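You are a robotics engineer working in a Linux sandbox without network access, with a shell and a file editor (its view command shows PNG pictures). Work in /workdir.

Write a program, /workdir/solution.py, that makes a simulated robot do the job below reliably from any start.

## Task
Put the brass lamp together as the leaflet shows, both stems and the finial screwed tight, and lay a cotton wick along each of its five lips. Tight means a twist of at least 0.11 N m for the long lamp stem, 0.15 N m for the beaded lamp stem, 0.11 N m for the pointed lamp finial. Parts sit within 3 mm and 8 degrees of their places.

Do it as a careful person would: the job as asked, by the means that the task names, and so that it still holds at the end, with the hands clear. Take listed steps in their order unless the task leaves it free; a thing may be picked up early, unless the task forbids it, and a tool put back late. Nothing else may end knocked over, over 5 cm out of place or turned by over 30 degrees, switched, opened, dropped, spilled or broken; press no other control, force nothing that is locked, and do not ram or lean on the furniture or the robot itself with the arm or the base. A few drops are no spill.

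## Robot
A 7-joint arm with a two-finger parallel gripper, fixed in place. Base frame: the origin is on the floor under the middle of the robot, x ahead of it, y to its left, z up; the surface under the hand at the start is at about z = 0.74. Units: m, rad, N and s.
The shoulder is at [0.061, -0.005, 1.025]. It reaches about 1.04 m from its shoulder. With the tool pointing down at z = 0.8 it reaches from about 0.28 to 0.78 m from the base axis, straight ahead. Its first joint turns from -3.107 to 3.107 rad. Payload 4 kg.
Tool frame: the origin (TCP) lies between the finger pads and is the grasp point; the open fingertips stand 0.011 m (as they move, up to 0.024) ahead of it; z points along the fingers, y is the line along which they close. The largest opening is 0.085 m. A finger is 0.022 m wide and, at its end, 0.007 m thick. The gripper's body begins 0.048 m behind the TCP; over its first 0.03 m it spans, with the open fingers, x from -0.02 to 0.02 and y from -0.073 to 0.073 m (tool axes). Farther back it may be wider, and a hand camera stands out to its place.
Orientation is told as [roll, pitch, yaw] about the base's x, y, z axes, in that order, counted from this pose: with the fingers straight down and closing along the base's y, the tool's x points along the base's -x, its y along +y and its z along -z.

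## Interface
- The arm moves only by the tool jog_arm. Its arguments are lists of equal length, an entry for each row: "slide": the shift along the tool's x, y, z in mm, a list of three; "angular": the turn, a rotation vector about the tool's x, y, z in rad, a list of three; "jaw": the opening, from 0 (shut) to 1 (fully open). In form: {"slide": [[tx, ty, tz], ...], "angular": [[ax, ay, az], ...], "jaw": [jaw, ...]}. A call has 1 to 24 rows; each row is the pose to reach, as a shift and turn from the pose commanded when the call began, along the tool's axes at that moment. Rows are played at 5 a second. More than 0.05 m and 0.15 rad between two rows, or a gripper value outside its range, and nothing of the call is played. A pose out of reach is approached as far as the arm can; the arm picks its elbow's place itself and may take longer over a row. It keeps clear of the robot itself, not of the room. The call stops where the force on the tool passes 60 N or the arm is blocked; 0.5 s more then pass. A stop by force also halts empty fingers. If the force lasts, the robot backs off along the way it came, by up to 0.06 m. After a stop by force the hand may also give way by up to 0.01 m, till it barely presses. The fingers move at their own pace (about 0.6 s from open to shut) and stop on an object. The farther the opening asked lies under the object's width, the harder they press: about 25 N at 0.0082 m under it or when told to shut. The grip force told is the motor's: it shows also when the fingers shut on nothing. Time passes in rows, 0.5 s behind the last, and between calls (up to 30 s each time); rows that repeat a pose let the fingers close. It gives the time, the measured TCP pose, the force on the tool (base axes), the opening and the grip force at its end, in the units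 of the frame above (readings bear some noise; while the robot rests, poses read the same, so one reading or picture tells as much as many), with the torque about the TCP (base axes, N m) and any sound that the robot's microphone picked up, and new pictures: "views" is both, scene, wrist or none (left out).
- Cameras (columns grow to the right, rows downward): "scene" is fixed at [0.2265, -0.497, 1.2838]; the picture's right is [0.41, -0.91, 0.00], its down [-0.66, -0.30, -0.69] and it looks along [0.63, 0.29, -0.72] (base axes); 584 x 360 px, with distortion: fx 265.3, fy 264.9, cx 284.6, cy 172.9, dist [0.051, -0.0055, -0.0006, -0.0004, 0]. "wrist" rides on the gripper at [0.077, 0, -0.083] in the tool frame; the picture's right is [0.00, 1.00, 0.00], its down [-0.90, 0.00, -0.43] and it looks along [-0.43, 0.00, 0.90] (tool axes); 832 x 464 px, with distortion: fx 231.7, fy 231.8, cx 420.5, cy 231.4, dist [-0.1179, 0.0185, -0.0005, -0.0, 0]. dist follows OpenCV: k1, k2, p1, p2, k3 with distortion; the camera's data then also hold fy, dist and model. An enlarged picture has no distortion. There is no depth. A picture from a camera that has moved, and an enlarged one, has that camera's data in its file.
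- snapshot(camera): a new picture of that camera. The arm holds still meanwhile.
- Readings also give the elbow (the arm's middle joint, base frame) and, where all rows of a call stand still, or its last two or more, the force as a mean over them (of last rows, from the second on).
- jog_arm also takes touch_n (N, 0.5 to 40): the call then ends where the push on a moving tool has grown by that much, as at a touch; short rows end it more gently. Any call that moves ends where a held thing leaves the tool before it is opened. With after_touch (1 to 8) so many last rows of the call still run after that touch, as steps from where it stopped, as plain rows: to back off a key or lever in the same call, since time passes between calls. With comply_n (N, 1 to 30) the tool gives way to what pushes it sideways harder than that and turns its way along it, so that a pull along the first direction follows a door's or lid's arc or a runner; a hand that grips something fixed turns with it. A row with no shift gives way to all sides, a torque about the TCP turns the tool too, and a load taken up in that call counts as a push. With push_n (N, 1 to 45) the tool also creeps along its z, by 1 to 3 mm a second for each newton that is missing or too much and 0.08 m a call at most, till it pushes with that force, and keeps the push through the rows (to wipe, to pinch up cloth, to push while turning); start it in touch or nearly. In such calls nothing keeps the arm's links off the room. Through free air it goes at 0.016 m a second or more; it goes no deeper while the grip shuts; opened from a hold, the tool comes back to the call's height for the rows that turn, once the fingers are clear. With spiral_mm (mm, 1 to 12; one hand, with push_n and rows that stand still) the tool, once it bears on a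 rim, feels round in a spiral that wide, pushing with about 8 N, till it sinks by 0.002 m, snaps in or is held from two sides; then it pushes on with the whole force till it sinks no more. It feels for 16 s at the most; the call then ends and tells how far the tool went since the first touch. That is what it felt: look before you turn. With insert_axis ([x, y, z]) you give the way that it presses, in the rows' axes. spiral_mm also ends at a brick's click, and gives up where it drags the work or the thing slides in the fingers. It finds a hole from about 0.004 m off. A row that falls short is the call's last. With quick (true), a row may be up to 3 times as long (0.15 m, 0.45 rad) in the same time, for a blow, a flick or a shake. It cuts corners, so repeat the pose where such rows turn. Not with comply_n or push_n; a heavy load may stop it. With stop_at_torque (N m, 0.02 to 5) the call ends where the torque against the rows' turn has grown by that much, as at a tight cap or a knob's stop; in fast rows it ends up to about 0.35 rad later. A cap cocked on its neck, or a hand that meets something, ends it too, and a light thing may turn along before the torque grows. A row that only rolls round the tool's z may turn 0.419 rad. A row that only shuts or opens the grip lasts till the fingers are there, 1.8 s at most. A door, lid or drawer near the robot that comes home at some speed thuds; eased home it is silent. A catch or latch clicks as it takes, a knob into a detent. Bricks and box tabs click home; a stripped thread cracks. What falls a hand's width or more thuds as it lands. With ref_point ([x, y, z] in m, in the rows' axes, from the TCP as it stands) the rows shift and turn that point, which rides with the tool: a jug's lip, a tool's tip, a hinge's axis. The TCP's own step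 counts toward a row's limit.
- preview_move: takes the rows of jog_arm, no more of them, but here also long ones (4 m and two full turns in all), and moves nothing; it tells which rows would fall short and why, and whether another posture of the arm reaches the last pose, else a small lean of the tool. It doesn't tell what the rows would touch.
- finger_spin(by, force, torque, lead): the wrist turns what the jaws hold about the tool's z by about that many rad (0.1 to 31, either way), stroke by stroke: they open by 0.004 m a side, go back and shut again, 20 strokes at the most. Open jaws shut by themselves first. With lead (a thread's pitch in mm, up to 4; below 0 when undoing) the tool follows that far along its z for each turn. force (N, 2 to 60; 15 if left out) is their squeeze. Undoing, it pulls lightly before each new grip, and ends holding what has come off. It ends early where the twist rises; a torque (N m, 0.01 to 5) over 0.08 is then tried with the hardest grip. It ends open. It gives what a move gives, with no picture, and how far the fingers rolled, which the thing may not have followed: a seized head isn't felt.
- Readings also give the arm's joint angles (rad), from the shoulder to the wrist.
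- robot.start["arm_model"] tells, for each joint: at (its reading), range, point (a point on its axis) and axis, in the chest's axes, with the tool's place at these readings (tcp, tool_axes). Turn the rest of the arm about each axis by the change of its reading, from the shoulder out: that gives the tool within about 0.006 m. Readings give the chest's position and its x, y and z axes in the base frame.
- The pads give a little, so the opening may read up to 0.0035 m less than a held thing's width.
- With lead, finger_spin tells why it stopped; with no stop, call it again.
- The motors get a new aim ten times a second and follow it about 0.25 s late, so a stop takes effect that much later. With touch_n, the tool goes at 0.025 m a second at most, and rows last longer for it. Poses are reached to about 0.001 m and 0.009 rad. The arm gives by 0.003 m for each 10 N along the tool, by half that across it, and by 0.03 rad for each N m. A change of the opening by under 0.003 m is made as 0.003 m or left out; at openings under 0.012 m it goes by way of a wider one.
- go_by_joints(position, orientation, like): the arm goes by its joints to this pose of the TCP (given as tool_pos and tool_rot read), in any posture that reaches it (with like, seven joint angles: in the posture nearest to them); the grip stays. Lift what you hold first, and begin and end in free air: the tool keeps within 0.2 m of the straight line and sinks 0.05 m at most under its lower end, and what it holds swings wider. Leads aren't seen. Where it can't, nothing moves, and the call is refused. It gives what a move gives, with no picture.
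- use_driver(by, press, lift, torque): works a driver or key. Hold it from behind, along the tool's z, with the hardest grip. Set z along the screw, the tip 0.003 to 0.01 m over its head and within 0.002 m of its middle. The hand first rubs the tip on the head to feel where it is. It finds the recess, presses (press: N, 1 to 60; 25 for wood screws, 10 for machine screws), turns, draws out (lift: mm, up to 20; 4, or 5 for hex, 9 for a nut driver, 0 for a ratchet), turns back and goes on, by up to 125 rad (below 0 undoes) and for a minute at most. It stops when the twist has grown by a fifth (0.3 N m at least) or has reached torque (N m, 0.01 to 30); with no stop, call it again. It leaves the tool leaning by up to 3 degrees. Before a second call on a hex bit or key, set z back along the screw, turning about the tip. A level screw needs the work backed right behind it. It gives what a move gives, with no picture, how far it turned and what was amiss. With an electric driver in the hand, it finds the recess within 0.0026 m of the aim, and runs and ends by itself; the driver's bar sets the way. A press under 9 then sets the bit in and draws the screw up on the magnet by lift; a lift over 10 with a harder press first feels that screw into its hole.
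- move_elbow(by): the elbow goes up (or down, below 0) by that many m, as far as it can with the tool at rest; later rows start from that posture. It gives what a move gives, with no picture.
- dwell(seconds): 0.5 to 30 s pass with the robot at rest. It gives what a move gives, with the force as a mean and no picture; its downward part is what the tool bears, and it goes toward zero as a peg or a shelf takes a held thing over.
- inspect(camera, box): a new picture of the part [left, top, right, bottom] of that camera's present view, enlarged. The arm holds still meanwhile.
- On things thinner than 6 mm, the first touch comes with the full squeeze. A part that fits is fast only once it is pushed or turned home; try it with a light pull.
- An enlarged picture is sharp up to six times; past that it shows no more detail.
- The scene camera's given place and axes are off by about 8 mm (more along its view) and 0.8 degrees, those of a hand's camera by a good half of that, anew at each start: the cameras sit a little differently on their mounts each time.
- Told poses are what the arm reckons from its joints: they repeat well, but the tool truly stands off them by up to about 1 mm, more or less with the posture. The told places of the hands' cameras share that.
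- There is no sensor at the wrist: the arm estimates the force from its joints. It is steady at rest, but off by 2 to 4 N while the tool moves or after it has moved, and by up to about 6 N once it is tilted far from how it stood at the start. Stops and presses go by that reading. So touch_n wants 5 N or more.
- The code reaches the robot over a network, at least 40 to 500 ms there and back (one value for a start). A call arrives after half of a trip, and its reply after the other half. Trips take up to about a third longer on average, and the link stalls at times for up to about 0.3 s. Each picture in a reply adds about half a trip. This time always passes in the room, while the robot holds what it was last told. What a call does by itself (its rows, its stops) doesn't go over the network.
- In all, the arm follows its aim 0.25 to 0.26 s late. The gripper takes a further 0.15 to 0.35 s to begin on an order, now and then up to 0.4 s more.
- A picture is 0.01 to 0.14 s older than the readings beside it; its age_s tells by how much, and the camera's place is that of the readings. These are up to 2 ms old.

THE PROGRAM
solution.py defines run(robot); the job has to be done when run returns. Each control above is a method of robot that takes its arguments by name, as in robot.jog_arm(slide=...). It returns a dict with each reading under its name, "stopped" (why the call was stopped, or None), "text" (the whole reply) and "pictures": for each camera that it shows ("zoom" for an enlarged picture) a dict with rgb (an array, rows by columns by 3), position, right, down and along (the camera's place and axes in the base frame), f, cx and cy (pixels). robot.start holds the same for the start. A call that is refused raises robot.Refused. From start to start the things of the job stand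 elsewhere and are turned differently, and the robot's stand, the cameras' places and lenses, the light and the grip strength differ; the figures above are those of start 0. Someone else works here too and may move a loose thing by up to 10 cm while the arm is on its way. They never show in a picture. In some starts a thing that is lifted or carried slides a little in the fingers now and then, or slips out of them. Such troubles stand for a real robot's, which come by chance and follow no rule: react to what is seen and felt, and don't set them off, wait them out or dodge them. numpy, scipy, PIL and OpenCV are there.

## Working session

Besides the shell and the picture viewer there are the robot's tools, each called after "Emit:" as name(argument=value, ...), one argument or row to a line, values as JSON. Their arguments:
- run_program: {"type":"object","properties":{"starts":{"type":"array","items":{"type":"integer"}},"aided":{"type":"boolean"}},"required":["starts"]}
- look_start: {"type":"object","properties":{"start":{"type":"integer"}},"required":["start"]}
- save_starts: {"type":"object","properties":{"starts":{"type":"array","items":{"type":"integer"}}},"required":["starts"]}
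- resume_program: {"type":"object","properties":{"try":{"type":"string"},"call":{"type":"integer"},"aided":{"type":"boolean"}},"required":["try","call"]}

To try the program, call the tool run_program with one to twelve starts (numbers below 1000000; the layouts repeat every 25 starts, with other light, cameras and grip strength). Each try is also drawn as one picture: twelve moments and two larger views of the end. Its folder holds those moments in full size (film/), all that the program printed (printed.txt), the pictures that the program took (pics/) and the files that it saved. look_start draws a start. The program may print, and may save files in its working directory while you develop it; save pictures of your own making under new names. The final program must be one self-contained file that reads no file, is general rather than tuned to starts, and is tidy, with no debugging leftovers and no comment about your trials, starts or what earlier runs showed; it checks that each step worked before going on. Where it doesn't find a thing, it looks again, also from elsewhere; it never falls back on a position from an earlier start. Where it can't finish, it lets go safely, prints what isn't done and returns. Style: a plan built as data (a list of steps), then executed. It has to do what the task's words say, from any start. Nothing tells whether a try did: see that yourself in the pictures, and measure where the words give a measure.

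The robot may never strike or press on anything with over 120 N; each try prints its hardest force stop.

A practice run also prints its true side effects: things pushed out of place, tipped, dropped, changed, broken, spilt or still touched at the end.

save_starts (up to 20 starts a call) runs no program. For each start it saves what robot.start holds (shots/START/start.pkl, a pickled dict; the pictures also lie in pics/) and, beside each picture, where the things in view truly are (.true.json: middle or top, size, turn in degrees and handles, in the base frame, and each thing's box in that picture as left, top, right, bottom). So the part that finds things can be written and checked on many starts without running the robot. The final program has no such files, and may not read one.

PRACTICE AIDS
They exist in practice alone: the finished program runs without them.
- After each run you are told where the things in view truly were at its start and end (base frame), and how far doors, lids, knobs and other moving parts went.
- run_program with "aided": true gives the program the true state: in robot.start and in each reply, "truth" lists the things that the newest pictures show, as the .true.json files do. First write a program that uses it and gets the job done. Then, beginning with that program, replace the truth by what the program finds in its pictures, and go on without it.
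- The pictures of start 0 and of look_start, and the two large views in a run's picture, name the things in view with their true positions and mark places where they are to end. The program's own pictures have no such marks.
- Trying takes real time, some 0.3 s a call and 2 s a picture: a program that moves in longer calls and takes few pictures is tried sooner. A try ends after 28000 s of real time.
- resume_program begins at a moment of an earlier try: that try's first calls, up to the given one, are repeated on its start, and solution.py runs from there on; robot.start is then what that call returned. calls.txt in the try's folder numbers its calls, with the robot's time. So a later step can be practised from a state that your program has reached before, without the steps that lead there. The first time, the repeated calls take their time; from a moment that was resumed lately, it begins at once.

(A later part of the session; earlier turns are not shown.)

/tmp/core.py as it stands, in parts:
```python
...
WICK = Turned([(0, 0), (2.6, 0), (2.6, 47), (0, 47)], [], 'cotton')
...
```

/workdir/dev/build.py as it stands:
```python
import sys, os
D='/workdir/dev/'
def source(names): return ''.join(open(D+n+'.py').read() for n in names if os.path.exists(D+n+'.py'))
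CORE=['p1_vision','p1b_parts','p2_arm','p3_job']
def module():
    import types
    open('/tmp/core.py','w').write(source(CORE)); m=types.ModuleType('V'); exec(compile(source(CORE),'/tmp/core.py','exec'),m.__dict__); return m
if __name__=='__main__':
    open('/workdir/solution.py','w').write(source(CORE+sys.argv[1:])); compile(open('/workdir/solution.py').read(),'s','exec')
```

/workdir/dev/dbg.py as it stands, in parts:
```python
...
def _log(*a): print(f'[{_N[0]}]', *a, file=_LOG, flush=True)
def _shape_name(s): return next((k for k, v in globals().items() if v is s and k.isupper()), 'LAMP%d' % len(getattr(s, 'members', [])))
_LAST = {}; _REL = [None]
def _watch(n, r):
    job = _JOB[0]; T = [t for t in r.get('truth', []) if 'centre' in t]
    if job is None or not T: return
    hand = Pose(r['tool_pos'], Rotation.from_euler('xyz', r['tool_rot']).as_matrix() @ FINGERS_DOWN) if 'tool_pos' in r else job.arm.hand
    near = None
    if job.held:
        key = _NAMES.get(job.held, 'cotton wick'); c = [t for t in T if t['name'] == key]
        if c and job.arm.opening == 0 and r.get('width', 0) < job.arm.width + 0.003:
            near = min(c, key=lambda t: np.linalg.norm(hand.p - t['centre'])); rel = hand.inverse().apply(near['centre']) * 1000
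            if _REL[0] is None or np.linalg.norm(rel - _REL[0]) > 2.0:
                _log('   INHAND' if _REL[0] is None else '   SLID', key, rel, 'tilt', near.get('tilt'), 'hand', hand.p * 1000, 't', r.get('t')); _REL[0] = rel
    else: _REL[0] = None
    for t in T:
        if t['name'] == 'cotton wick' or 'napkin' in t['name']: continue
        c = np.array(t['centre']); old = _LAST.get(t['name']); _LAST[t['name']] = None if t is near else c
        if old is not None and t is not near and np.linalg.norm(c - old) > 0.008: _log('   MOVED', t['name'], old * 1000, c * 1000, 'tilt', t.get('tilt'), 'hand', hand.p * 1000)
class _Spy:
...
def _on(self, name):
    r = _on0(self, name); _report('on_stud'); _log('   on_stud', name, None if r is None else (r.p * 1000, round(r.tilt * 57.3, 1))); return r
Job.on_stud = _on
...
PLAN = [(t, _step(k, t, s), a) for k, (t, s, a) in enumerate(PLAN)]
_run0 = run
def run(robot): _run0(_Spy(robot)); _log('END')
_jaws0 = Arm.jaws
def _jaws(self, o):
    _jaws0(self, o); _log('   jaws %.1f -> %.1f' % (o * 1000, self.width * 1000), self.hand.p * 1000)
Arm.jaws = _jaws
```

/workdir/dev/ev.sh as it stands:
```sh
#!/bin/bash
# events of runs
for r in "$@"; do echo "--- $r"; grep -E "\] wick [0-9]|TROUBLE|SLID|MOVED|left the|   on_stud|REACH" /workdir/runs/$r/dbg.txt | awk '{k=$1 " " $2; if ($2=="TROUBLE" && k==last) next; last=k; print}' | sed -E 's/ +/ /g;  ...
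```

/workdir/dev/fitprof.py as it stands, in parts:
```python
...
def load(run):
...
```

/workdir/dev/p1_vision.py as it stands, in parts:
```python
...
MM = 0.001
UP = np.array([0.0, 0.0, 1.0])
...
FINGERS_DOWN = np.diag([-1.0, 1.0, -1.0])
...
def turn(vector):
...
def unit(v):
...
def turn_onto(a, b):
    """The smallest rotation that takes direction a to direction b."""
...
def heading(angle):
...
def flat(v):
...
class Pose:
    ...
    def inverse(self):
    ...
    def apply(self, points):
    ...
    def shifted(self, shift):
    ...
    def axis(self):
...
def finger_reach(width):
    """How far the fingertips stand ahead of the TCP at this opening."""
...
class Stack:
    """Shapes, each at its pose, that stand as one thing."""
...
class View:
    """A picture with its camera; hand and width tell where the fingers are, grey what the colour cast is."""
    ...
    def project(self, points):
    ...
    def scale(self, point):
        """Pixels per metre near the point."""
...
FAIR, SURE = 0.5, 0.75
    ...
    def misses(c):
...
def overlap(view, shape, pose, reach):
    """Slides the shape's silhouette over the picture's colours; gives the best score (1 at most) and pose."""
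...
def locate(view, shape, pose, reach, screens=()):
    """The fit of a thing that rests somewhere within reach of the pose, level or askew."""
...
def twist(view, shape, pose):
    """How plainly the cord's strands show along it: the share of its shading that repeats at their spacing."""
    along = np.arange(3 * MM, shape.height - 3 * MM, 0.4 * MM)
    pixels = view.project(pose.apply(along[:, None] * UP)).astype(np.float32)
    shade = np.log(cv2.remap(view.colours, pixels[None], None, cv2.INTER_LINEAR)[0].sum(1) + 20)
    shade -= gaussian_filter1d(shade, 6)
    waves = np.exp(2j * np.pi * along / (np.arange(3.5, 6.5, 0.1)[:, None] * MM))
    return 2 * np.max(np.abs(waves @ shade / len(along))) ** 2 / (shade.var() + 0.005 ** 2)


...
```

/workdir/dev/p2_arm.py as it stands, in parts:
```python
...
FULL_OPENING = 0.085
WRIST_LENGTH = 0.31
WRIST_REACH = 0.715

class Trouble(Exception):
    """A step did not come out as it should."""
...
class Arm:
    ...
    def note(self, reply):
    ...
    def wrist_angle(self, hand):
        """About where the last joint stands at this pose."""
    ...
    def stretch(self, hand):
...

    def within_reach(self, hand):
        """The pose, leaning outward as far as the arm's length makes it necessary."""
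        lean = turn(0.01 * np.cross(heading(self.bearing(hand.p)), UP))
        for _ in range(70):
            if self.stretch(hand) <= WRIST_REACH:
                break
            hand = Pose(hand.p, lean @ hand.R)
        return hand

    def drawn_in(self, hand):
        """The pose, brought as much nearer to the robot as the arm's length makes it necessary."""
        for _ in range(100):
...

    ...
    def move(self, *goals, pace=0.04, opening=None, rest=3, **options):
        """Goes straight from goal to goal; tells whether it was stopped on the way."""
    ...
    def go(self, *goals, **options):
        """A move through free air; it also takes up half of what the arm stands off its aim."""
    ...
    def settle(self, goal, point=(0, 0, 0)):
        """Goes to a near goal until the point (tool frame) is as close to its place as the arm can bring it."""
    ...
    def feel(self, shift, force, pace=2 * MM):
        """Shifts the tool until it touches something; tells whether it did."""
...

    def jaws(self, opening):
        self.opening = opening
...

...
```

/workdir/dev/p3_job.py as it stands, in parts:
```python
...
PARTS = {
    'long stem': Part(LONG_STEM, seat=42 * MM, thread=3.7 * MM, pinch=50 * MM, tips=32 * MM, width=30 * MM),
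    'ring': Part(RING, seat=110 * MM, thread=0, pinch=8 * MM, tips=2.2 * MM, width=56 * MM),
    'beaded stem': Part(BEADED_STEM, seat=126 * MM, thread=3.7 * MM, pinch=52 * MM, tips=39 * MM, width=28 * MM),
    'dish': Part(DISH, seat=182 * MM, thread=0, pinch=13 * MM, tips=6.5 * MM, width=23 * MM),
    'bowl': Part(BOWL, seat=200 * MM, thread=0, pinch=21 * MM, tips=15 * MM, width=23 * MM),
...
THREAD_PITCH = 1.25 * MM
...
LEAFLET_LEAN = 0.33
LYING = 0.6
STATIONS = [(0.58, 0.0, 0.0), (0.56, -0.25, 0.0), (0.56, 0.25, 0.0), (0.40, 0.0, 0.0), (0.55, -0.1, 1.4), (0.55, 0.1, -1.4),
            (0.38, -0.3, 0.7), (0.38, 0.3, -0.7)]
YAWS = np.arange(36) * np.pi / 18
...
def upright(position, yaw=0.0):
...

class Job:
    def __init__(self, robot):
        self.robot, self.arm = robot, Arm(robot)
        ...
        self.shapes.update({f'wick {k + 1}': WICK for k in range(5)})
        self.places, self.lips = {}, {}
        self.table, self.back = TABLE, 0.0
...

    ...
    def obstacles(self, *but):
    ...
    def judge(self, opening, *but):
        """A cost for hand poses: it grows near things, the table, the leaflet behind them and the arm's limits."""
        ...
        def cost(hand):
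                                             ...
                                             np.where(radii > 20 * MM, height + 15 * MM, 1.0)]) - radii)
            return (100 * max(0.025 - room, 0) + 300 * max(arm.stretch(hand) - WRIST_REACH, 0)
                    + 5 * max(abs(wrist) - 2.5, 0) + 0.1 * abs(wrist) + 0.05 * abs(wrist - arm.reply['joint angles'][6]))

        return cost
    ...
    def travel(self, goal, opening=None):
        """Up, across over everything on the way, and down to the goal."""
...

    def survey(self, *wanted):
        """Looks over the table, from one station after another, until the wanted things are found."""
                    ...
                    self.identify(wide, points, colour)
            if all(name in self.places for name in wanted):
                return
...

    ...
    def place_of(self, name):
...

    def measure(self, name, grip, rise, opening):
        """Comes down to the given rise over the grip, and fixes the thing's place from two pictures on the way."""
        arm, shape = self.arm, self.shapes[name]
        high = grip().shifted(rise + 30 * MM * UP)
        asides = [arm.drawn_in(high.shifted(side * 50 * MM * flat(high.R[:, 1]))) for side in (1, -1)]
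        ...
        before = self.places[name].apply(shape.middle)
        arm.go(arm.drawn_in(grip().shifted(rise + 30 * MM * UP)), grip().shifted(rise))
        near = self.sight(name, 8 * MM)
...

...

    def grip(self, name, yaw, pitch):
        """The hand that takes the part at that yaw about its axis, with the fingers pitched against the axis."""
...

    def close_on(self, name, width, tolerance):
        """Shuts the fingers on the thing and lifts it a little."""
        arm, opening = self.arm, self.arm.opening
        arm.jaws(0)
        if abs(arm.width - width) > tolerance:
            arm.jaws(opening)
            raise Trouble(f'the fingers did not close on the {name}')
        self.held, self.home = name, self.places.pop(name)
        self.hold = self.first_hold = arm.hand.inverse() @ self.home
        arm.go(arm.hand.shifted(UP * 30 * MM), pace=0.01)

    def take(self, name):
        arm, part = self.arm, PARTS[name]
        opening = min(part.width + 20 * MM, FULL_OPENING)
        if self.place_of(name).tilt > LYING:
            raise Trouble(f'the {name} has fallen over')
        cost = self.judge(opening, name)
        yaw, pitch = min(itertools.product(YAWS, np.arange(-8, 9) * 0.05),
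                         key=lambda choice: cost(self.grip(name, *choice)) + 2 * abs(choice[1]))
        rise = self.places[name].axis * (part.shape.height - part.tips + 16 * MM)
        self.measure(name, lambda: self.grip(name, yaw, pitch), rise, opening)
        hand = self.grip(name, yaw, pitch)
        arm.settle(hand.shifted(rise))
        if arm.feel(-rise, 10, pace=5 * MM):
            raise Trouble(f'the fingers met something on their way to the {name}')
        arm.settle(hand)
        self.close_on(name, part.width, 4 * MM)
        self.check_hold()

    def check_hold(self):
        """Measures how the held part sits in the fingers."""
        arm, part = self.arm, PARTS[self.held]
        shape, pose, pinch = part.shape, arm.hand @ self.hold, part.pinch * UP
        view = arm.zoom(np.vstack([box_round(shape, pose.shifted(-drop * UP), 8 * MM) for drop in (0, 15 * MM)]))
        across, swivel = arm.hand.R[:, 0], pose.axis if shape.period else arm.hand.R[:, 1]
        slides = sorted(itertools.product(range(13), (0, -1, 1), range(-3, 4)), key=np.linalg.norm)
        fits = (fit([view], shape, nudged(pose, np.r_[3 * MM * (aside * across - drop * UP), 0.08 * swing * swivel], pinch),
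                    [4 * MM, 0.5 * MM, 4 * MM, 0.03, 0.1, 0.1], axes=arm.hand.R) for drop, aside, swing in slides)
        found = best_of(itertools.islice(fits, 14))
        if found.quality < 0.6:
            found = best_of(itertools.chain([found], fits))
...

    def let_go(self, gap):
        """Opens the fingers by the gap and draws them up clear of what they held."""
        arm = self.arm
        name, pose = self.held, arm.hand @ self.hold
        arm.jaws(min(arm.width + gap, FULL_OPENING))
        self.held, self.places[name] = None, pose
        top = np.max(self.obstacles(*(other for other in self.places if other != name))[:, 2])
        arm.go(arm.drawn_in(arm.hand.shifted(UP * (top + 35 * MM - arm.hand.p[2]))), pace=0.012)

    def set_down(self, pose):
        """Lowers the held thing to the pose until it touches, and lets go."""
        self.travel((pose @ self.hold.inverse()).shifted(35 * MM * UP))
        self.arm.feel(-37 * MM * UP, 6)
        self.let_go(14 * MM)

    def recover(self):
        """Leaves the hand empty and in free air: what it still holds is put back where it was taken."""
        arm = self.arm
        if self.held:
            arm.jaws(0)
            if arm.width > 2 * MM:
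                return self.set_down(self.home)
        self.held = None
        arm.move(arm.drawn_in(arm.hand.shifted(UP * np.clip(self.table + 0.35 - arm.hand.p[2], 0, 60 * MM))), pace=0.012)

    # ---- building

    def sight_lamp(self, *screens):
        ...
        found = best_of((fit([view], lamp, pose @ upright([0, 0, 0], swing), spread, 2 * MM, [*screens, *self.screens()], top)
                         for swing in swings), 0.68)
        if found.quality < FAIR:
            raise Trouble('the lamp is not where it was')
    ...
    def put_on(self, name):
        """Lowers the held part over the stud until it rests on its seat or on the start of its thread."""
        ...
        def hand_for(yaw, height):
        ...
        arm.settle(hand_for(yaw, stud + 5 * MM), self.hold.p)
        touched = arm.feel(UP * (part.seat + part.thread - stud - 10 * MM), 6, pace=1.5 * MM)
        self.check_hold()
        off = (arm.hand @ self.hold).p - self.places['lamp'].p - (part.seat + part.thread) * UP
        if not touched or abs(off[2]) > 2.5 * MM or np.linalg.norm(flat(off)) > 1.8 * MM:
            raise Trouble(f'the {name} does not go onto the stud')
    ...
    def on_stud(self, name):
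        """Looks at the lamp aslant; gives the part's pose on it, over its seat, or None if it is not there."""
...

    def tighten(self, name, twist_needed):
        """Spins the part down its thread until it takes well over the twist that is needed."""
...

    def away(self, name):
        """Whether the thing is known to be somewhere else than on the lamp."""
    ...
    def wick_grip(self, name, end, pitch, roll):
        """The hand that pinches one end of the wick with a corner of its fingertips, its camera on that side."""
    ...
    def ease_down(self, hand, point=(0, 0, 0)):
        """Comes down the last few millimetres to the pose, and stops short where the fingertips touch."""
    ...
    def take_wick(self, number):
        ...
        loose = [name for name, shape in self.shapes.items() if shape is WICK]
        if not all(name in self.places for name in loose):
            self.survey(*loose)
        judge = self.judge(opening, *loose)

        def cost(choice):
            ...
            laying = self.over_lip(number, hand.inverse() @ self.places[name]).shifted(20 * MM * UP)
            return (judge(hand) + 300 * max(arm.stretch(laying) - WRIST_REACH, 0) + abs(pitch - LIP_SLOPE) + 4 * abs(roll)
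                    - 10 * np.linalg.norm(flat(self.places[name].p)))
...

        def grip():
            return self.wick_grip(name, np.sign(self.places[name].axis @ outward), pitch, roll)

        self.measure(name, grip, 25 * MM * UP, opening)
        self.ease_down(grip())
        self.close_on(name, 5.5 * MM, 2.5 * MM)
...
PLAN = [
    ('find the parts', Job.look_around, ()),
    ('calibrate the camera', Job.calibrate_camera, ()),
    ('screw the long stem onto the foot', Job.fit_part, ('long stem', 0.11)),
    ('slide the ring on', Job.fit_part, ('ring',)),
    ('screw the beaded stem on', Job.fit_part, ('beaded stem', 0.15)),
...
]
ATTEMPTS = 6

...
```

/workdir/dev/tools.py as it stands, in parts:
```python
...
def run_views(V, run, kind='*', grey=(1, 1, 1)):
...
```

```bash
cd /workdir && python3 - <<'E'
import json,glob
for s in (0,9):
    j=json.load(open(glob.glob(f'shots/{s}/pics/*wrist.true.json')[0]))
    T=j if isinstance(j,list) else j.get('things',j)
    for t in T:
        if any(k in t['name'] for k in('tray','ring','board','leaflet')): print({k:v for k,v in t.items() if k!='box'})
E
awk -F'[][]' '$2>=97 && $2<=106' runs/022_start4/dbg.txt | cut -c1-200
cat > /tmp/t.py <<'E'
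import sys; sys.path.insert(0,'/workdir/dev')
import build, tools, numpy as np, cv2, json, glob, re
V=build.module()
# all zoom pictures: refit the logged wicks and print their features
for run in sys.argv[1:]:
    P=tools.run_views(V,run,'zoom')
    calls=[int(l.split()[0]) for l in open(f'/workdir/runs/{run}/calls.txt') if 'inspect' in l]
    pics=dict(zip(calls,sorted(P)))
    for l in open(f'/workdir/runs/{run}/dbg.txt'):
        m=re.match(r'\[(\d+)\] (identify|sight) WICK q(\S+) n\d+ x\d+ \[(.*?)\] tilt \S+ (\w+)',l)
        if not m: continue
        view=V.View(P[pics[int(m[1])]]); p=np.array(m[4].split(),float)/1000
        best=None
        for a in np.arange(24)*np.pi/12:
            pose=V.Pose(p,V.turn_onto(V.UP,V.heading(a))); sc,pose=V.overlap(view,V.WICK,pose,0.004)
            if best is None or sc>best[0]: best=(sc,pose)
        f=V.locate(view,V.WICK,best[1],0.004)
        along=np.arange(0.003,0.044,0.0004); px=view.project(f.pose.apply(along[:,None]*V.UP)).astype(np.float32)
        c=cv2.remap(view.colours,px[None],None,cv2.INTER_LINEAR)[0]; shade=np.log(c.sum(1)+20); shade-=V.gaussian_filter1d(shade,6)
        per=np.arange(3.5,6.5,0.1); amp=np.abs(np.exp(2j*np.pi*along/(per[:,None]*1e-3))@shade/len(along))*2
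        print(run[4:],m[1],m[2],m[5],'q%s %.2f ov %.2f tw %.2f amp %.3f per %.1f grey %d px/mm %.1f'%(m[3],f.quality,best[0],V.twist(view,V.WICK,f.pose),amp.max(),per[amp.argmax()],c.mean(),view.scale(p)/1000))
E
python3 /tmp/t.py 022_start5 022_start4 020_start2 | cut -c1-110
```

```text
{'name': 'lamp ring', 'centre': [0.524, 0.207, 0.752], 'size': [0.057, 0.057, 0.016], 'yaw': 96.0, 'tilt': 0, 'foot_top_z': [0.744, 0.76]}
{'name': 'wick board', 'centre': [0.605, -0.275, 0.749], 'size': [0.25, 0.26, 0.018], 'yaw': -90.0, 'tilt': 0, 'foot_top_z': [0.74, 0.758]}
{'name': 'lamp leaflet', 'centre': [0.865, -0.047, 0.873], 'size': [0.42, 0.193, 0.265], 'yaw': -91.0, 'tilt': 0, 'foot_top_z': [0.74, 1.005]}
{'name': 'lamp stem tray', 'centre': [0.59, 0.158, 0.746], 'size': [0.22, 0.23, 0.012], 'yaw': -84.0, 'tilt': 0, 'foot_top_z': [0.74, 0.752]}
{'name': 'lamp ring', 'centre': [0.542, 0.205, 0.752], 'size': [0.057, 0.057, 0.016], 'yaw': 95.0, 'tilt': 0, 'foot_top_z': [0.744, 0.76]}
[97] sight_lamp LAMP2 q0.71 n377 x1 [586.15 154.45 738.93] tilt 0.1 foot [ 0.12  0.45 -1.07] 0
[97] on_stud RING q0.85 n146 x1 [586.25 154.15 848.98] tilt 0.0 ring [-0.75  0.15 -1.02] 0
[97]    on_stud ring (array([ 0.23, -0.29, -0.11]), np.float64(0.0))
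[97] ===== 4 screw the beaded stem on t 280.0 cpu 10
[99] sight BEADED_STEM q0.70 n255 x5 [681.91 427.49 743.2 ] tilt 0.2 stem [-0.23  0.55 -1.05] 0
[100] jog_arm STOP None {'t': 287.4, 'tool_pos': [0.6752, 0.4222, 0.8933], 'wrist_force': [1.2, 0.0, -1.6], 'width': 0.0483} REACH
[100] TROUBLE measure a pose is out of reach
[100] TROUBLE screw the beaded stem on a pose is out of reach
[101] ===== 4 screw the beaded stem on t 290.5 cpu 10
[103] sight BEADED_STEM q0.74 n263 x5 [682.12 427.5  743.8 ] tilt 0.2 stem [-0.01  0.66 -0.45] 0
[105] sight BEADED_STEM q0.72 n259 x5 [681.92 427.41 743.58] tilt 0.1 stem [-0.12  0.49 -0.67] 0
[105] measure BEADED_STEM q0.73 n522 x2 [681.98 427.44 743.68] tilt 0.1 stem [-0.07  0.53 -0.57] 0
start5 354 identify wick q0.75 0.73 ov 0.80 tw 0.80 amp 0.054 per 6.0 grey 241 px/mm 1.9
start5 355 identify wick q0.75 0.77 ov 0.85 tw 0.80 amp 0.048 per 6.0 grey 230 px/mm 2.0
start5 357 identify foot q0.56 0.53 ov 0.58 tw 0.31 amp 0.008 per 5.9 grey 114 px/mm 1.7
start5 358 identify wick q0.81 0.79 ov 0.82 tw 0.76 amp 0.037 per 6.0 grey 227 px/mm 2.2
start5 359 identify wick q0.77 0.78 ov 0.79 tw 0.80 amp 0.032 per 6.1 grey 243 px/mm 2.3
start5 362 sight wick q0.89 0.89 ov 0.86 tw 0.81 amp 0.072 per 6.1 grey 172 px/mm 4.5
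start5 364 sight wick q0.85 0.86 ov 0.83 tw 0.51 amp 0.125 per 6.3 grey 147 px/mm 7.6
start5 384 sight napkin q0.48 0.53 ov 0.32 tw 0.14 amp 0.019 per 5.6 grey 174 px/mm 4.7
start5 391 identify foot q0.54 0.57 ov 0.58 tw 0.35 amp 0.008 per 5.9 grey 112 px/mm 1.7
start5 394 sight napkin q0.22 0.51 ov 0.47 tw 0.16 amp 0.022 per 5.6 grey 175 px/mm 4.2
start5 401 identify foot q0.55 0.53 ov 0.58 tw 0.24 amp 0.006 per 6.3 grey 102 px/mm 1.7
start5 402 identify wick q0.74 0.76 ov 0.81 tw 0.78 amp 0.032 per 6.1 grey 230 px/mm 2.3
start5 403 identify wick q0.73 0.74 ov 0.78 tw 0.78 amp 0.025 per 6.2 grey 221 px/mm 2.3
start5 406 sight wick q0.93 0.92 ov 0.86 tw 0.82 amp 0.082 per 6.2 grey 192 px/mm 4.7
start5 408 sight wick q0.86 0.86 ov 0.85 tw 0.45 amp 0.112 per 6.3 grey 160 px/mm 8.0
start5 428 sight wick q0.89 0.92 ov 0.87 tw 0.84 amp 0.079 per 6.1 grey 160 px/mm 4.6
start5 430 sight wick q0.84 0.86 ov 0.87 tw 0.47 amp 0.106 per 6.4 grey 150 px/mm 8.0
start5 449 sight wick q0.81 0.82 ov 0.79 tw 0.66 amp 0.050 per 6.1 grey 246 px/mm 4.1
start5 451 sight wick q0.77 0.79 ov 0.76 tw 0.55 amp 0.097 per 6.1 grey 191 px/mm 6.6
start5 470 sight wick q0.89 0.90 ov 0.89 tw 0.85 amp 0.083 per 6.2 grey 144 px/mm 4.5
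start5 472 sight wick q0.85 0.86 ov 0.87 tw 0.50 amp 0.122 per 6.4 grey 156 px/mm 7.9
start4 245 identify wick q0.81 0.45 ov 0.17 tw 0.18 amp 0.046 per 6.4 grey 178 px/mm 2.4
start4 246 identify wick q0.85 0.40 ov 0.17 tw 0.21 amp 0.042 per 6.4 grey 171 px/mm 2.6
start4 249 identify wick q0.79 0.79 ov 0.56 tw 0.93 amp 0.065 per 6.0 grey 212 px/mm 2.7
start4 250 identify wick q0.74 0.75 ov 0.76 tw 0.91 amp 0.056 per 6.0 grey 212 px/mm 2.8
start4 252 identify wick q0.75 0.73 ov 0.73 tw 0.91 amp 0.060 per 6.2 grey 221 px/mm 2.7
start4 255 sight wick q0.93 0.52 ov 0.23 tw 0.35 amp 0.076 per 5.9 grey 131 px/mm 5.0
start4 257 sight wick q0.86 0.88 ov 0.61 tw 0.58 amp 0.128 per 6.3 grey 128 px/mm 8.6
start4 277 sight wick q0.82 0.80 ov 0.40 tw 0.87 amp 0.065 per 6.4 grey 220 px/mm 4.2
start4 279 sight wick q0.79 0.79 ov 0.71 tw 0.61 amp 0.121 per 6.3 grey 177 px/mm 7.1
start4 291 identify wick q0.89 0.21 ov 0.15 tw 0.12 amp 0.078 per 4.7 grey 123 px/mm 2.5
start4 294 sight wick q0.96 0.32 ov 0.21 tw 0.15 amp 0.072 per 4.4 grey 92 px/mm 4.8
start4 296 sight wick q0.93 0.90 ov 0.74 tw 0.55 amp 0.110 per 6.4 grey 137 px/mm 8.4
start4 314 sight wick q0.90 0.26 ov 0.22 tw 0.25 amp 0.108 per 4.7 grey 97 px/mm 4.9
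start4 316 sight wick q0.85 0.86 ov 0.65 tw 0.51 amp 0.110 per 6.4 grey 138 px/mm 8.4
start4 336 sight wick q0.84 0.83 ov 0.44 tw 0.89 amp 0.065 per 6.4 grey 222 px/mm 4.3
start4 338 sight wick q0.79 0.77 ov 0.72 tw 0.69 amp 0.127 per 6.3 grey 154 px/mm 7.1
start4 361 sight wick q0.90 0.51 ov 0.23 tw 0.08 amp 0.052 per 6.4 grey 124 px/mm 4.9
start4 363 sight wick q0.84 0.85 ov 0.67 tw 0.52 amp 0.108 per 6.4 grey 138 px/mm 8.5
start2 196 identify wick q0.77 0.74 ov 0.80 tw 0.74 amp 0.042 per 6.0 grey 216 px/mm 1.9
start2 197 identify wick q0.75 0.78 ov 0.80 tw 0.65 amp 0.029 per 6.0 grey 245 px/mm 2.0
start2 198 identify wick q0.73 0.75 ov 0.82 tw 0.77 amp 0.027 per 6.1 grey 234 px/mm 2.1
start2 199 identify wick q0.81 0.82 ov 0.81 tw 0.71 amp 0.025 per 6.3 grey 226 px/mm 2.3
start2 200 identify wick q0.77 0.75 ov 0.79 tw 0.69 amp 0.020 per 6.2 grey 220 px/mm 2.3
start2 203 sight wick q0.81 0.84 ov 0.87 tw 0.60 amp 0.030 per 6.1 grey 245 px/mm 5.0
start2 205 sight wick q0.79 0.83 ov 0.79 tw 0.46 amp 0.122 per 6.4 grey 160 px/mm 6.8
start2 227 sight wick q0.81 0.86 ov 0.82 tw 0.69 amp 0.033 per 6.3 grey 232 px/mm 5.0
start2 229 sight wick q0.81 0.81 ov 0.80 tw 0.46 amp 0.091 per 6.4 grey 172 px/mm 6.7
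start2 252 sight wick q0.78 0.81 ov 0.85 tw 0.65 amp 0.030 per 6.2 grey 236 px/mm 5.0
start2 254 sight wick q0.79 0.74 ov 0.79 tw 0.56 amp 0.114 per 6.4 grey 173 px/mm 6.9
start2 276 sight wick q0.82 0.86 ov 0.86 tw 0.63 amp 0.032 per 6.3 grey 212 px/mm 5.0
start2 278 sight wick q0.77 0.75 ov 0.77 tw 0.49 amp 0.096 per 6.4 grey 166 px/mm 6.9
start2 298 sight wick q0.82 0.84 ov 0.82 tw 0.54 amp 0.023 per 6.4 grey 244 px/mm 5.1
start2 300 sight wick q0.77 0.77 ov 0.75 tw 0.51 amp 0.090 per 6.4 grey 164 px/mm 6.9
```

```bash
cd /workdir && python3 - <<'E'
p='/workdir/dev/p1_vision.py'; s=open(p).read()
s=s.replace("np.arange(3.5, 6.5, 0.1)","np.arange(5.5, 7.0, 0.1)").replace("(shade.var() + 0.005 ** 2)","(shade.var() + 0.01 ** 2)")
open(p,'w').write(s)

p='/workdir/dev/p2_arm.py'; s=open(p).read()
old=s[s.index("    def within_reach("):s.index("    def drawn_in(")]
s=s.replace(old,'''    def strain(self, hand):
        """A cost that grows where the arm is near its full stretch, its wrist straight or its last joint at a limit."""
        to_wrist, length = unit(hand.p - WRIST_LENGTH * hand.axis - self.shoulder), self.stretch(hand)
        droop = np.arccos(np.clip((length ** 2 + FOREARM ** 2 - UPPER_ARM ** 2) / (2 * length * FOREARM), -1, 1))
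        under_forearm = turn(unit(np.cross(UP, to_wrist)) * (droop + np.pi / 2)) @ to_wrist
        return (300 * max(length - WRIST_REACH, 0) + 10 * max(0.25 - hand.axis @ under_forearm, 0)
                + 5 * max(abs(self.wrist_angle(hand)) - 2.5, 0))

''')
s=s.replace("WRIST_LENGTH = 0.31\n","UPPER_ARM, FOREARM, WRIST_LENGTH = 0.42, 0.314, 0.31\n")
s=s.replace('''    def jaws(self, opening):''','''    def feel_to(self, goal, beyond=0.0, force=6, pace=2 * MM):
        """Feels its way to the goal or a little beyond; a touch well before it has to be felt again, more firmly."""
        way = unit(goal.p - self.aim.p)
        for push in (force, force + 4):
            touched = self.feel(way * ((goal.p - self.aim.p) @ way + beyond), push, pace)
            if not touched or (goal.p - self.hand.p) @ way < 2.5 * MM:
                return True
        return False

    def jaws(self, opening):''')
open(p,'w').write(s)

p='/workdir/dev/p3_job.py'; s=open(p).read()
s=s.replace('''            return (100 * max(0.025 - room, 0) + 300 * max(arm.stretch(hand) - WRIST_REACH, 0)
                    + 5 * max(abs(wrist) - 2.5, 0) + 0.1 * abs(wrist) + 0.05 * abs(wrist - arm.reply['joint angles'][6]))
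''','''            tried = sum(abs(hand.R[:, 1] @ miss.R[:, 1]) ** 4 for miss in self.misses if np.linalg.norm(hand.p - miss.p) < 0.03)
            return (100 * max(0.025 - room, 0) + arm.strain(hand) + tried
                    + 0.1 * abs(wrist) + 0.05 * abs(wrist - arm.reply['joint angles'][6]))
''')
s=s.replace("self.places, self.lips = {}, {}","self.places, self.lips, self.misses = {}, {}, []")
s=s.replace('''class Job:
''','''def grip(part, pose, yaw, pitch):
    """The hand that takes the part at that yaw about its axis, with the fingers pitched against the axis."""
    R = turn_onto(UP, pose.axis) @ turn(yaw * UP) @ FINGERS_DOWN @ turn([0, pitch, 0])
    if pose.tilt < LYING:
        pinch, up, room = pose.apply(part.pinch * UP), pose.axis, part.pinch - part.tips
    else:
        pinch, up, room = pose.apply(part.shape.middle), UP, 11 * MM
    bite = (room - 11 * MM * abs(up @ R[:, 0])) / -(up @ R[:, 2])
    return Pose(pinch + R[:, 2] * (bite - finger_reach(part.width)), R)


def pointing(pose):
    """The heading of a lying thing's axis."""
    return np.arctan2(pose.axis[1], pose.axis[0])


class Job:
''')
old=s[s.index("    def grip(self, name, yaw, pitch):"):s.index("    def check_hold(self):")]
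s=s.replace(old,'''    def close_on(self, name, width, tolerance):
        """Shuts the fingers on the thing and lifts it a little."""
        arm, opening = self.arm, self.arm.opening
        arm.jaws(0)
        if abs(arm.width - width) > tolerance:
            self.misses.append(arm.hand)
            arm.jaws(opening)
            raise Trouble(f'the fingers did not close on the {name}')
        self.held, self.home = name, self.places.pop(name)
        self.hold = self.first_hold = arm.hand.inverse() @ self.home
        arm.go(arm.hand.shifted(UP * 30 * MM), pace=0.01)

    def reach_round(self, name, hand, rise):
        """Brings the open fingers down round the part."""
        arm = self.arm
        arm.settle(hand.shifted(rise))
        if not arm.feel_to(hand, force=8, pace=5 * MM):
            self.misses.append(hand)
            raise Trouble(f'the fingers met something on their way to the {name}')
        arm.settle(hand)

    def pick(self, name, choices):
        """Takes the part with the best of the (yaw, pitch) choices; a lying part's yaws count from its heading."""
        arm, part = self.arm, PARTS[name]
        opening, lying = part.width + 13 * MM, self.places[name].tilt > LYING
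        rise = 45 * MM * UP if lying else self.places[name].axis * (part.shape.height - part.tips + 16 * MM)
        cost = self.judge(opening, name)

        def hand(yaw, pitch):
            return grip(part, self.places[name], yaw + lying * pointing(self.places[name]), pitch)

        choice = min(choices, key=lambda c: cost(hand(*c)) + arm.strain(hand(*c).shifted(rise)) + 2 * np.arccos(-hand(*c).axis[2]))
        self.measure(name, lambda: hand(*choice), rise, opening)
        self.reach_round(name, hand(*choice), rise)
        self.close_on(name, part.width, 4 * MM)
        self.check_hold()

    def stand_up(self, name):
        """Sets a fallen part on its base, on the table before the lamp; if need be it is first laid there to suit the arm."""
        part, lamp = PARTS[name], self.place_of('lamp').p
        cost, things = self.judge(part.width + 13 * MM, name), cKDTree(self.obstacles(name)[:, :2])
        spots = [np.array([x, lamp[1] + y, self.table]) for x in (0.38, 0.42) for y in (-0.1, 0, 0.1)]

        def slanted(pose):
            return cost(grip(part, pose, pointing(pose), -SLANT))

        def resting(pose):
            """The pose at each spot and yaw, with the cost of leaving the held part there."""
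            for spot, yaw in itertools.product(spots, YAWS):
                turned = upright([0, 0, 0], yaw) @ pose
                lowest = turned.apply(np.vstack(part.shape.patches))[:, 2].min()
                there = turned.shifted(spot - flat(turned.apply(part.shape.middle)) - lowest * UP)
                yield cost(there @ self.hold.inverse()) + 50 * max(0.1 - things.query(spot[:2])[0], 0), there

        if slanted(self.places[name]) > 1.5:
            self.pick(name, [(yaw, side * np.pi / 2 + lean) for yaw, side in ((0, -1), (np.pi, 1)) for lean in np.arange(-4, 5) * 0.1])
            self.set_down(min(resting(self.home), key=lambda entry: entry[0] + slanted(entry[1]))[1])
        self.pick(name, [(0, -SLANT)])
        self.set_down(min(resting(Pose([0, 0, 0])), key=lambda entry: entry[0])[1])

    def take(self, name):
        if self.place_of(name).tilt > LYING:
            self.stand_up(name)
        self.pick(name, itertools.product(YAWS, np.arange(-8, 9) * 0.05))

''')
s=s.replace("LYING = 0.6\n","LYING, SLANT = 0.7, 0.6\n")
old=s[s.index("    def let_go(self, gap):"):s.index("    # ---- building")]
s=s.replace(old,'''    def let_go(self, gap):
        """Opens the fingers by the gap and draws them up clear of what they held."""
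        arm, name = self.arm, self.held
        self.places[name], self.held = arm.hand @ self.hold, None
        arm.jaws(min(arm.width + gap, FULL_OPENING))
        top = self.places[name].apply(np.vstack(self.shapes[name].patches))[:, 2].max()
        arm.go(arm.drawn_in(arm.hand.shifted(UP * (top + 35 * MM - arm.hand.p[2]))), pace=0.012)

    def set_down(self, pose):
        """Lowers the held thing to the pose until it touches, and lets go."""
        hand = pose @ self.hold.inverse()
        self.travel(hand.shifted(35 * MM * UP))
        self.arm.feel_to(hand, beyond=3 * MM)
        self.let_go(12 * MM)

    def recover(self, keep):
        """Brings the hand into free air. What it holds is put back, unless it may be kept and is well held."""
        arm = self.arm
        if self.held:
            arm.jaws(0)
            if arm.width < 2 * MM:
                self.held = None
            elif not (keep and self.held in PARTS and self.home.tilt < LYING and attempt(self, Job.check_hold) is None):
                return self.set_down(self.home)
        arm.move(arm.drawn_in(arm.hand.shifted(UP * np.clip(self.table + 0.35 - arm.hand.p[2], 0, 60 * MM))), pace=0.012)

''')
s=s.replace('''                         for swing in swings), 0.68)
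        if found.quality < FAIR:''','''                         for swing in swings), 0.68)
        if found.quality < 0.38:''')
s=s.replace('''        touched = arm.feel(UP * (part.seat + part.thread - stud - 10 * MM), 6, pace=1.5 * MM)
''','''        arm.feel_to(hand_for(yaw, part.seat + part.thread), beyond=5 * MM, pace=1.5 * MM)
''')
s=s.replace("if not touched or abs(off[2]) > 2.5 * MM","if abs(off[2]) > 2.5 * MM")
old=s[s.index("    def tighten("):s.index("    def away(")]
s=s.replace(old,'''    def tighten(self, name, gap, twist_needed):
        """Spins the part down the gap to its seat, until it takes well over the twist that is needed."""
        arm, part = self.arm, PARTS[name]
        pose = self.places[name] = Pose(self.places['lamp'].p + UP * (part.seat + gap))
        opening, rise = part.width + 13 * MM, UP * (part.shape.height - part.tips + 10 * MM)
        hand = min((grip(part, pose, yaw, 0) for yaw in YAWS), key=self.judge(opening, name, 'lamp'))
        self.travel(arm.drawn_in(hand.shifted(rise)), opening)
        self.reach_round(name, hand, rise)
        spare, tight = -2 * np.pi * gap / THREAD_PITCH, False
        while not tight and spare < 30:
            torque = twist_needed + (0.16 if spare < 8 else 0.08)
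            reply = arm.note(self.robot.finger_spin(by=24, force=15, torque=torque, lead=THREAD_PITCH / MM))
            arm.aim, arm.opening = arm.hand, arm.width
            spare += max(reply['fingers rolled'], 2)
            tight = 'rose to the torque' in (reply['stopped'] or '')
        arm.go(arm.drawn_in(arm.hand.shifted(rise)), pace=0.012)
        if not tight:
            raise Trouble(f'the {name} does not come tight')

    def fit_part(self, name, twist_needed=0.0):
        """Puts the part on the lamp, unless it is on the stud already, and screws it tight if it has a thread."""
        part = PARTS[name]
        sits = None if self.held or self.away(name) else self.on_stud(name)
        if sits is None:
            if not self.held:
                self.take(name)
            self.put_on(name)
            sits = self.on_stud(name)
        if sits is not None and part.thread:
            self.tighten(name, np.clip(sits.p[2], 0, part.thread), twist_needed)
            sits = self.on_stud(name)
        if sits is None or abs(sits.p[2]) > 2.2 * MM or sits.tilt > 0.08:
            raise Trouble(f'the {name} is not seen on its seat')
        member = self.shapes.pop(name), upright(part.seat * UP, sits.yaw - self.places['lamp'].yaw)
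        self.shapes['lamp'] = Stack(self.shapes['lamp'].members + [member])

''')
s=s.replace('''        if not all(name in self.places for name in loose):
            self.survey(*loose)
        judge''','''        if not any(name in self.places for name in loose):
            self.survey(*loose, enough=any)
        loose = [name for name in loose if name in self.places]
        judge''')
s=s.replace("def survey(self, *wanted):","def survey(self, *wanted, enough=all):").replace("            if all(name in self.places for name in wanted):","            if enough(name in self.places for name in wanted):")
s=s.replace("300 * max(arm.stretch(laying) - WRIST_REACH, 0) + abs","arm.strain(laying) + abs")
s=s.replace('''        def grip():
            return self.wick_grip(name, np.sign(self.places[name].axis @ outward), pitch, roll)

        self.measure(name, grip, 25 * MM * UP, opening)
        self.ease_down(grip())''','''        def hand():
            return self.wick_grip(name, np.sign(self.places[name].axis @ outward), pitch, roll)

        self.measure(name, hand, 25 * MM * UP, opening)
        self.ease_down(hand())''')
s=s.replace("def measure(self, name, grip, rise, opening):","def measure(self, name, hand, rise, opening):").replace("high = grip().shifted(rise + 30 * MM * UP)","high = hand().shifted(rise + 30 * MM * UP)").replace("arm.go(arm.drawn_in(grip().shifted(rise + 30 * MM * UP)), grip().shifted(rise))","arm.go(arm.drawn_in(hand().shifted(rise + 30 * MM * UP)), hand().shifted(rise))")
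old=s[s.index("ATTEMPTS = 6"):]
s=s.replace(old,'''ATTEMPTS = 10


def attempt(job, step, *arguments):
    """Runs the step; gives what went wrong, or None."""
    try:
        step(job, *arguments)
    except (Trouble, job.robot.Refused) as trouble:
        return trouble


def run(robot):
    job = Job(robot)
    for k, (text, step, arguments) in enumerate(PLAN):
        for left in reversed(range(ATTEMPTS)):
            trouble = attempt(job, step, *arguments)
            if trouble is None:
                break
            print(f'{text}: {trouble}')
            any(attempt(job, Job.recover, left % 2) is None for _ in range(3))
        else:
            print('Not done: ' + '; '.join(text for text, _, _ in PLAN[k:]))
            return
''')
open(p,'w').write(s)
p='/workdir/dev/dbg.py'; s=open(p).read()
s=s.replace("'hand', hand.p * 1000, 't', r.get('t')); _REL[0] = rel","'by', rel - (rel if _REL[0] is None else _REL[0]), 'z %.0f' % (hand.p[2] * 1000), 'dt %.1f' % (job.arm.reply['t'] - _T0[0])); _REL[0] = rel")
s=s.replace("    else: _REL[0] = None\n","    else: _REL[0] = None; _T0[0] = r.get('t', _T0[0])\n").replace("_REL = [None]","_REL = [None]; _T0 = [0]")
s=s.replace("None if r is None else (r.p * 1000, round(r.tilt * 57.3, 1))","None if r is None else r.p * 1000")
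s=s.replace("_run0 = run\ndef run(robot): _run0(_Spy(robot)); _log('END')","""_run0 = run
def run(robot):
    import io, contextlib
    out = io.StringIO()
    with contextlib.redirect_stdout(out): _run0(_Spy(robot))
    lines = out.getvalue().splitlines(); _log('END', lines); print(len(lines), 'troubles;', lines[-1][:90] if lines else '')""")
open(p,'w').write(s)
E
sed -i 's/|   on_stud|REACH/|REACH/' dev/ev.sh; python3 dev/build.py dbg
```

```text
(no output)
```

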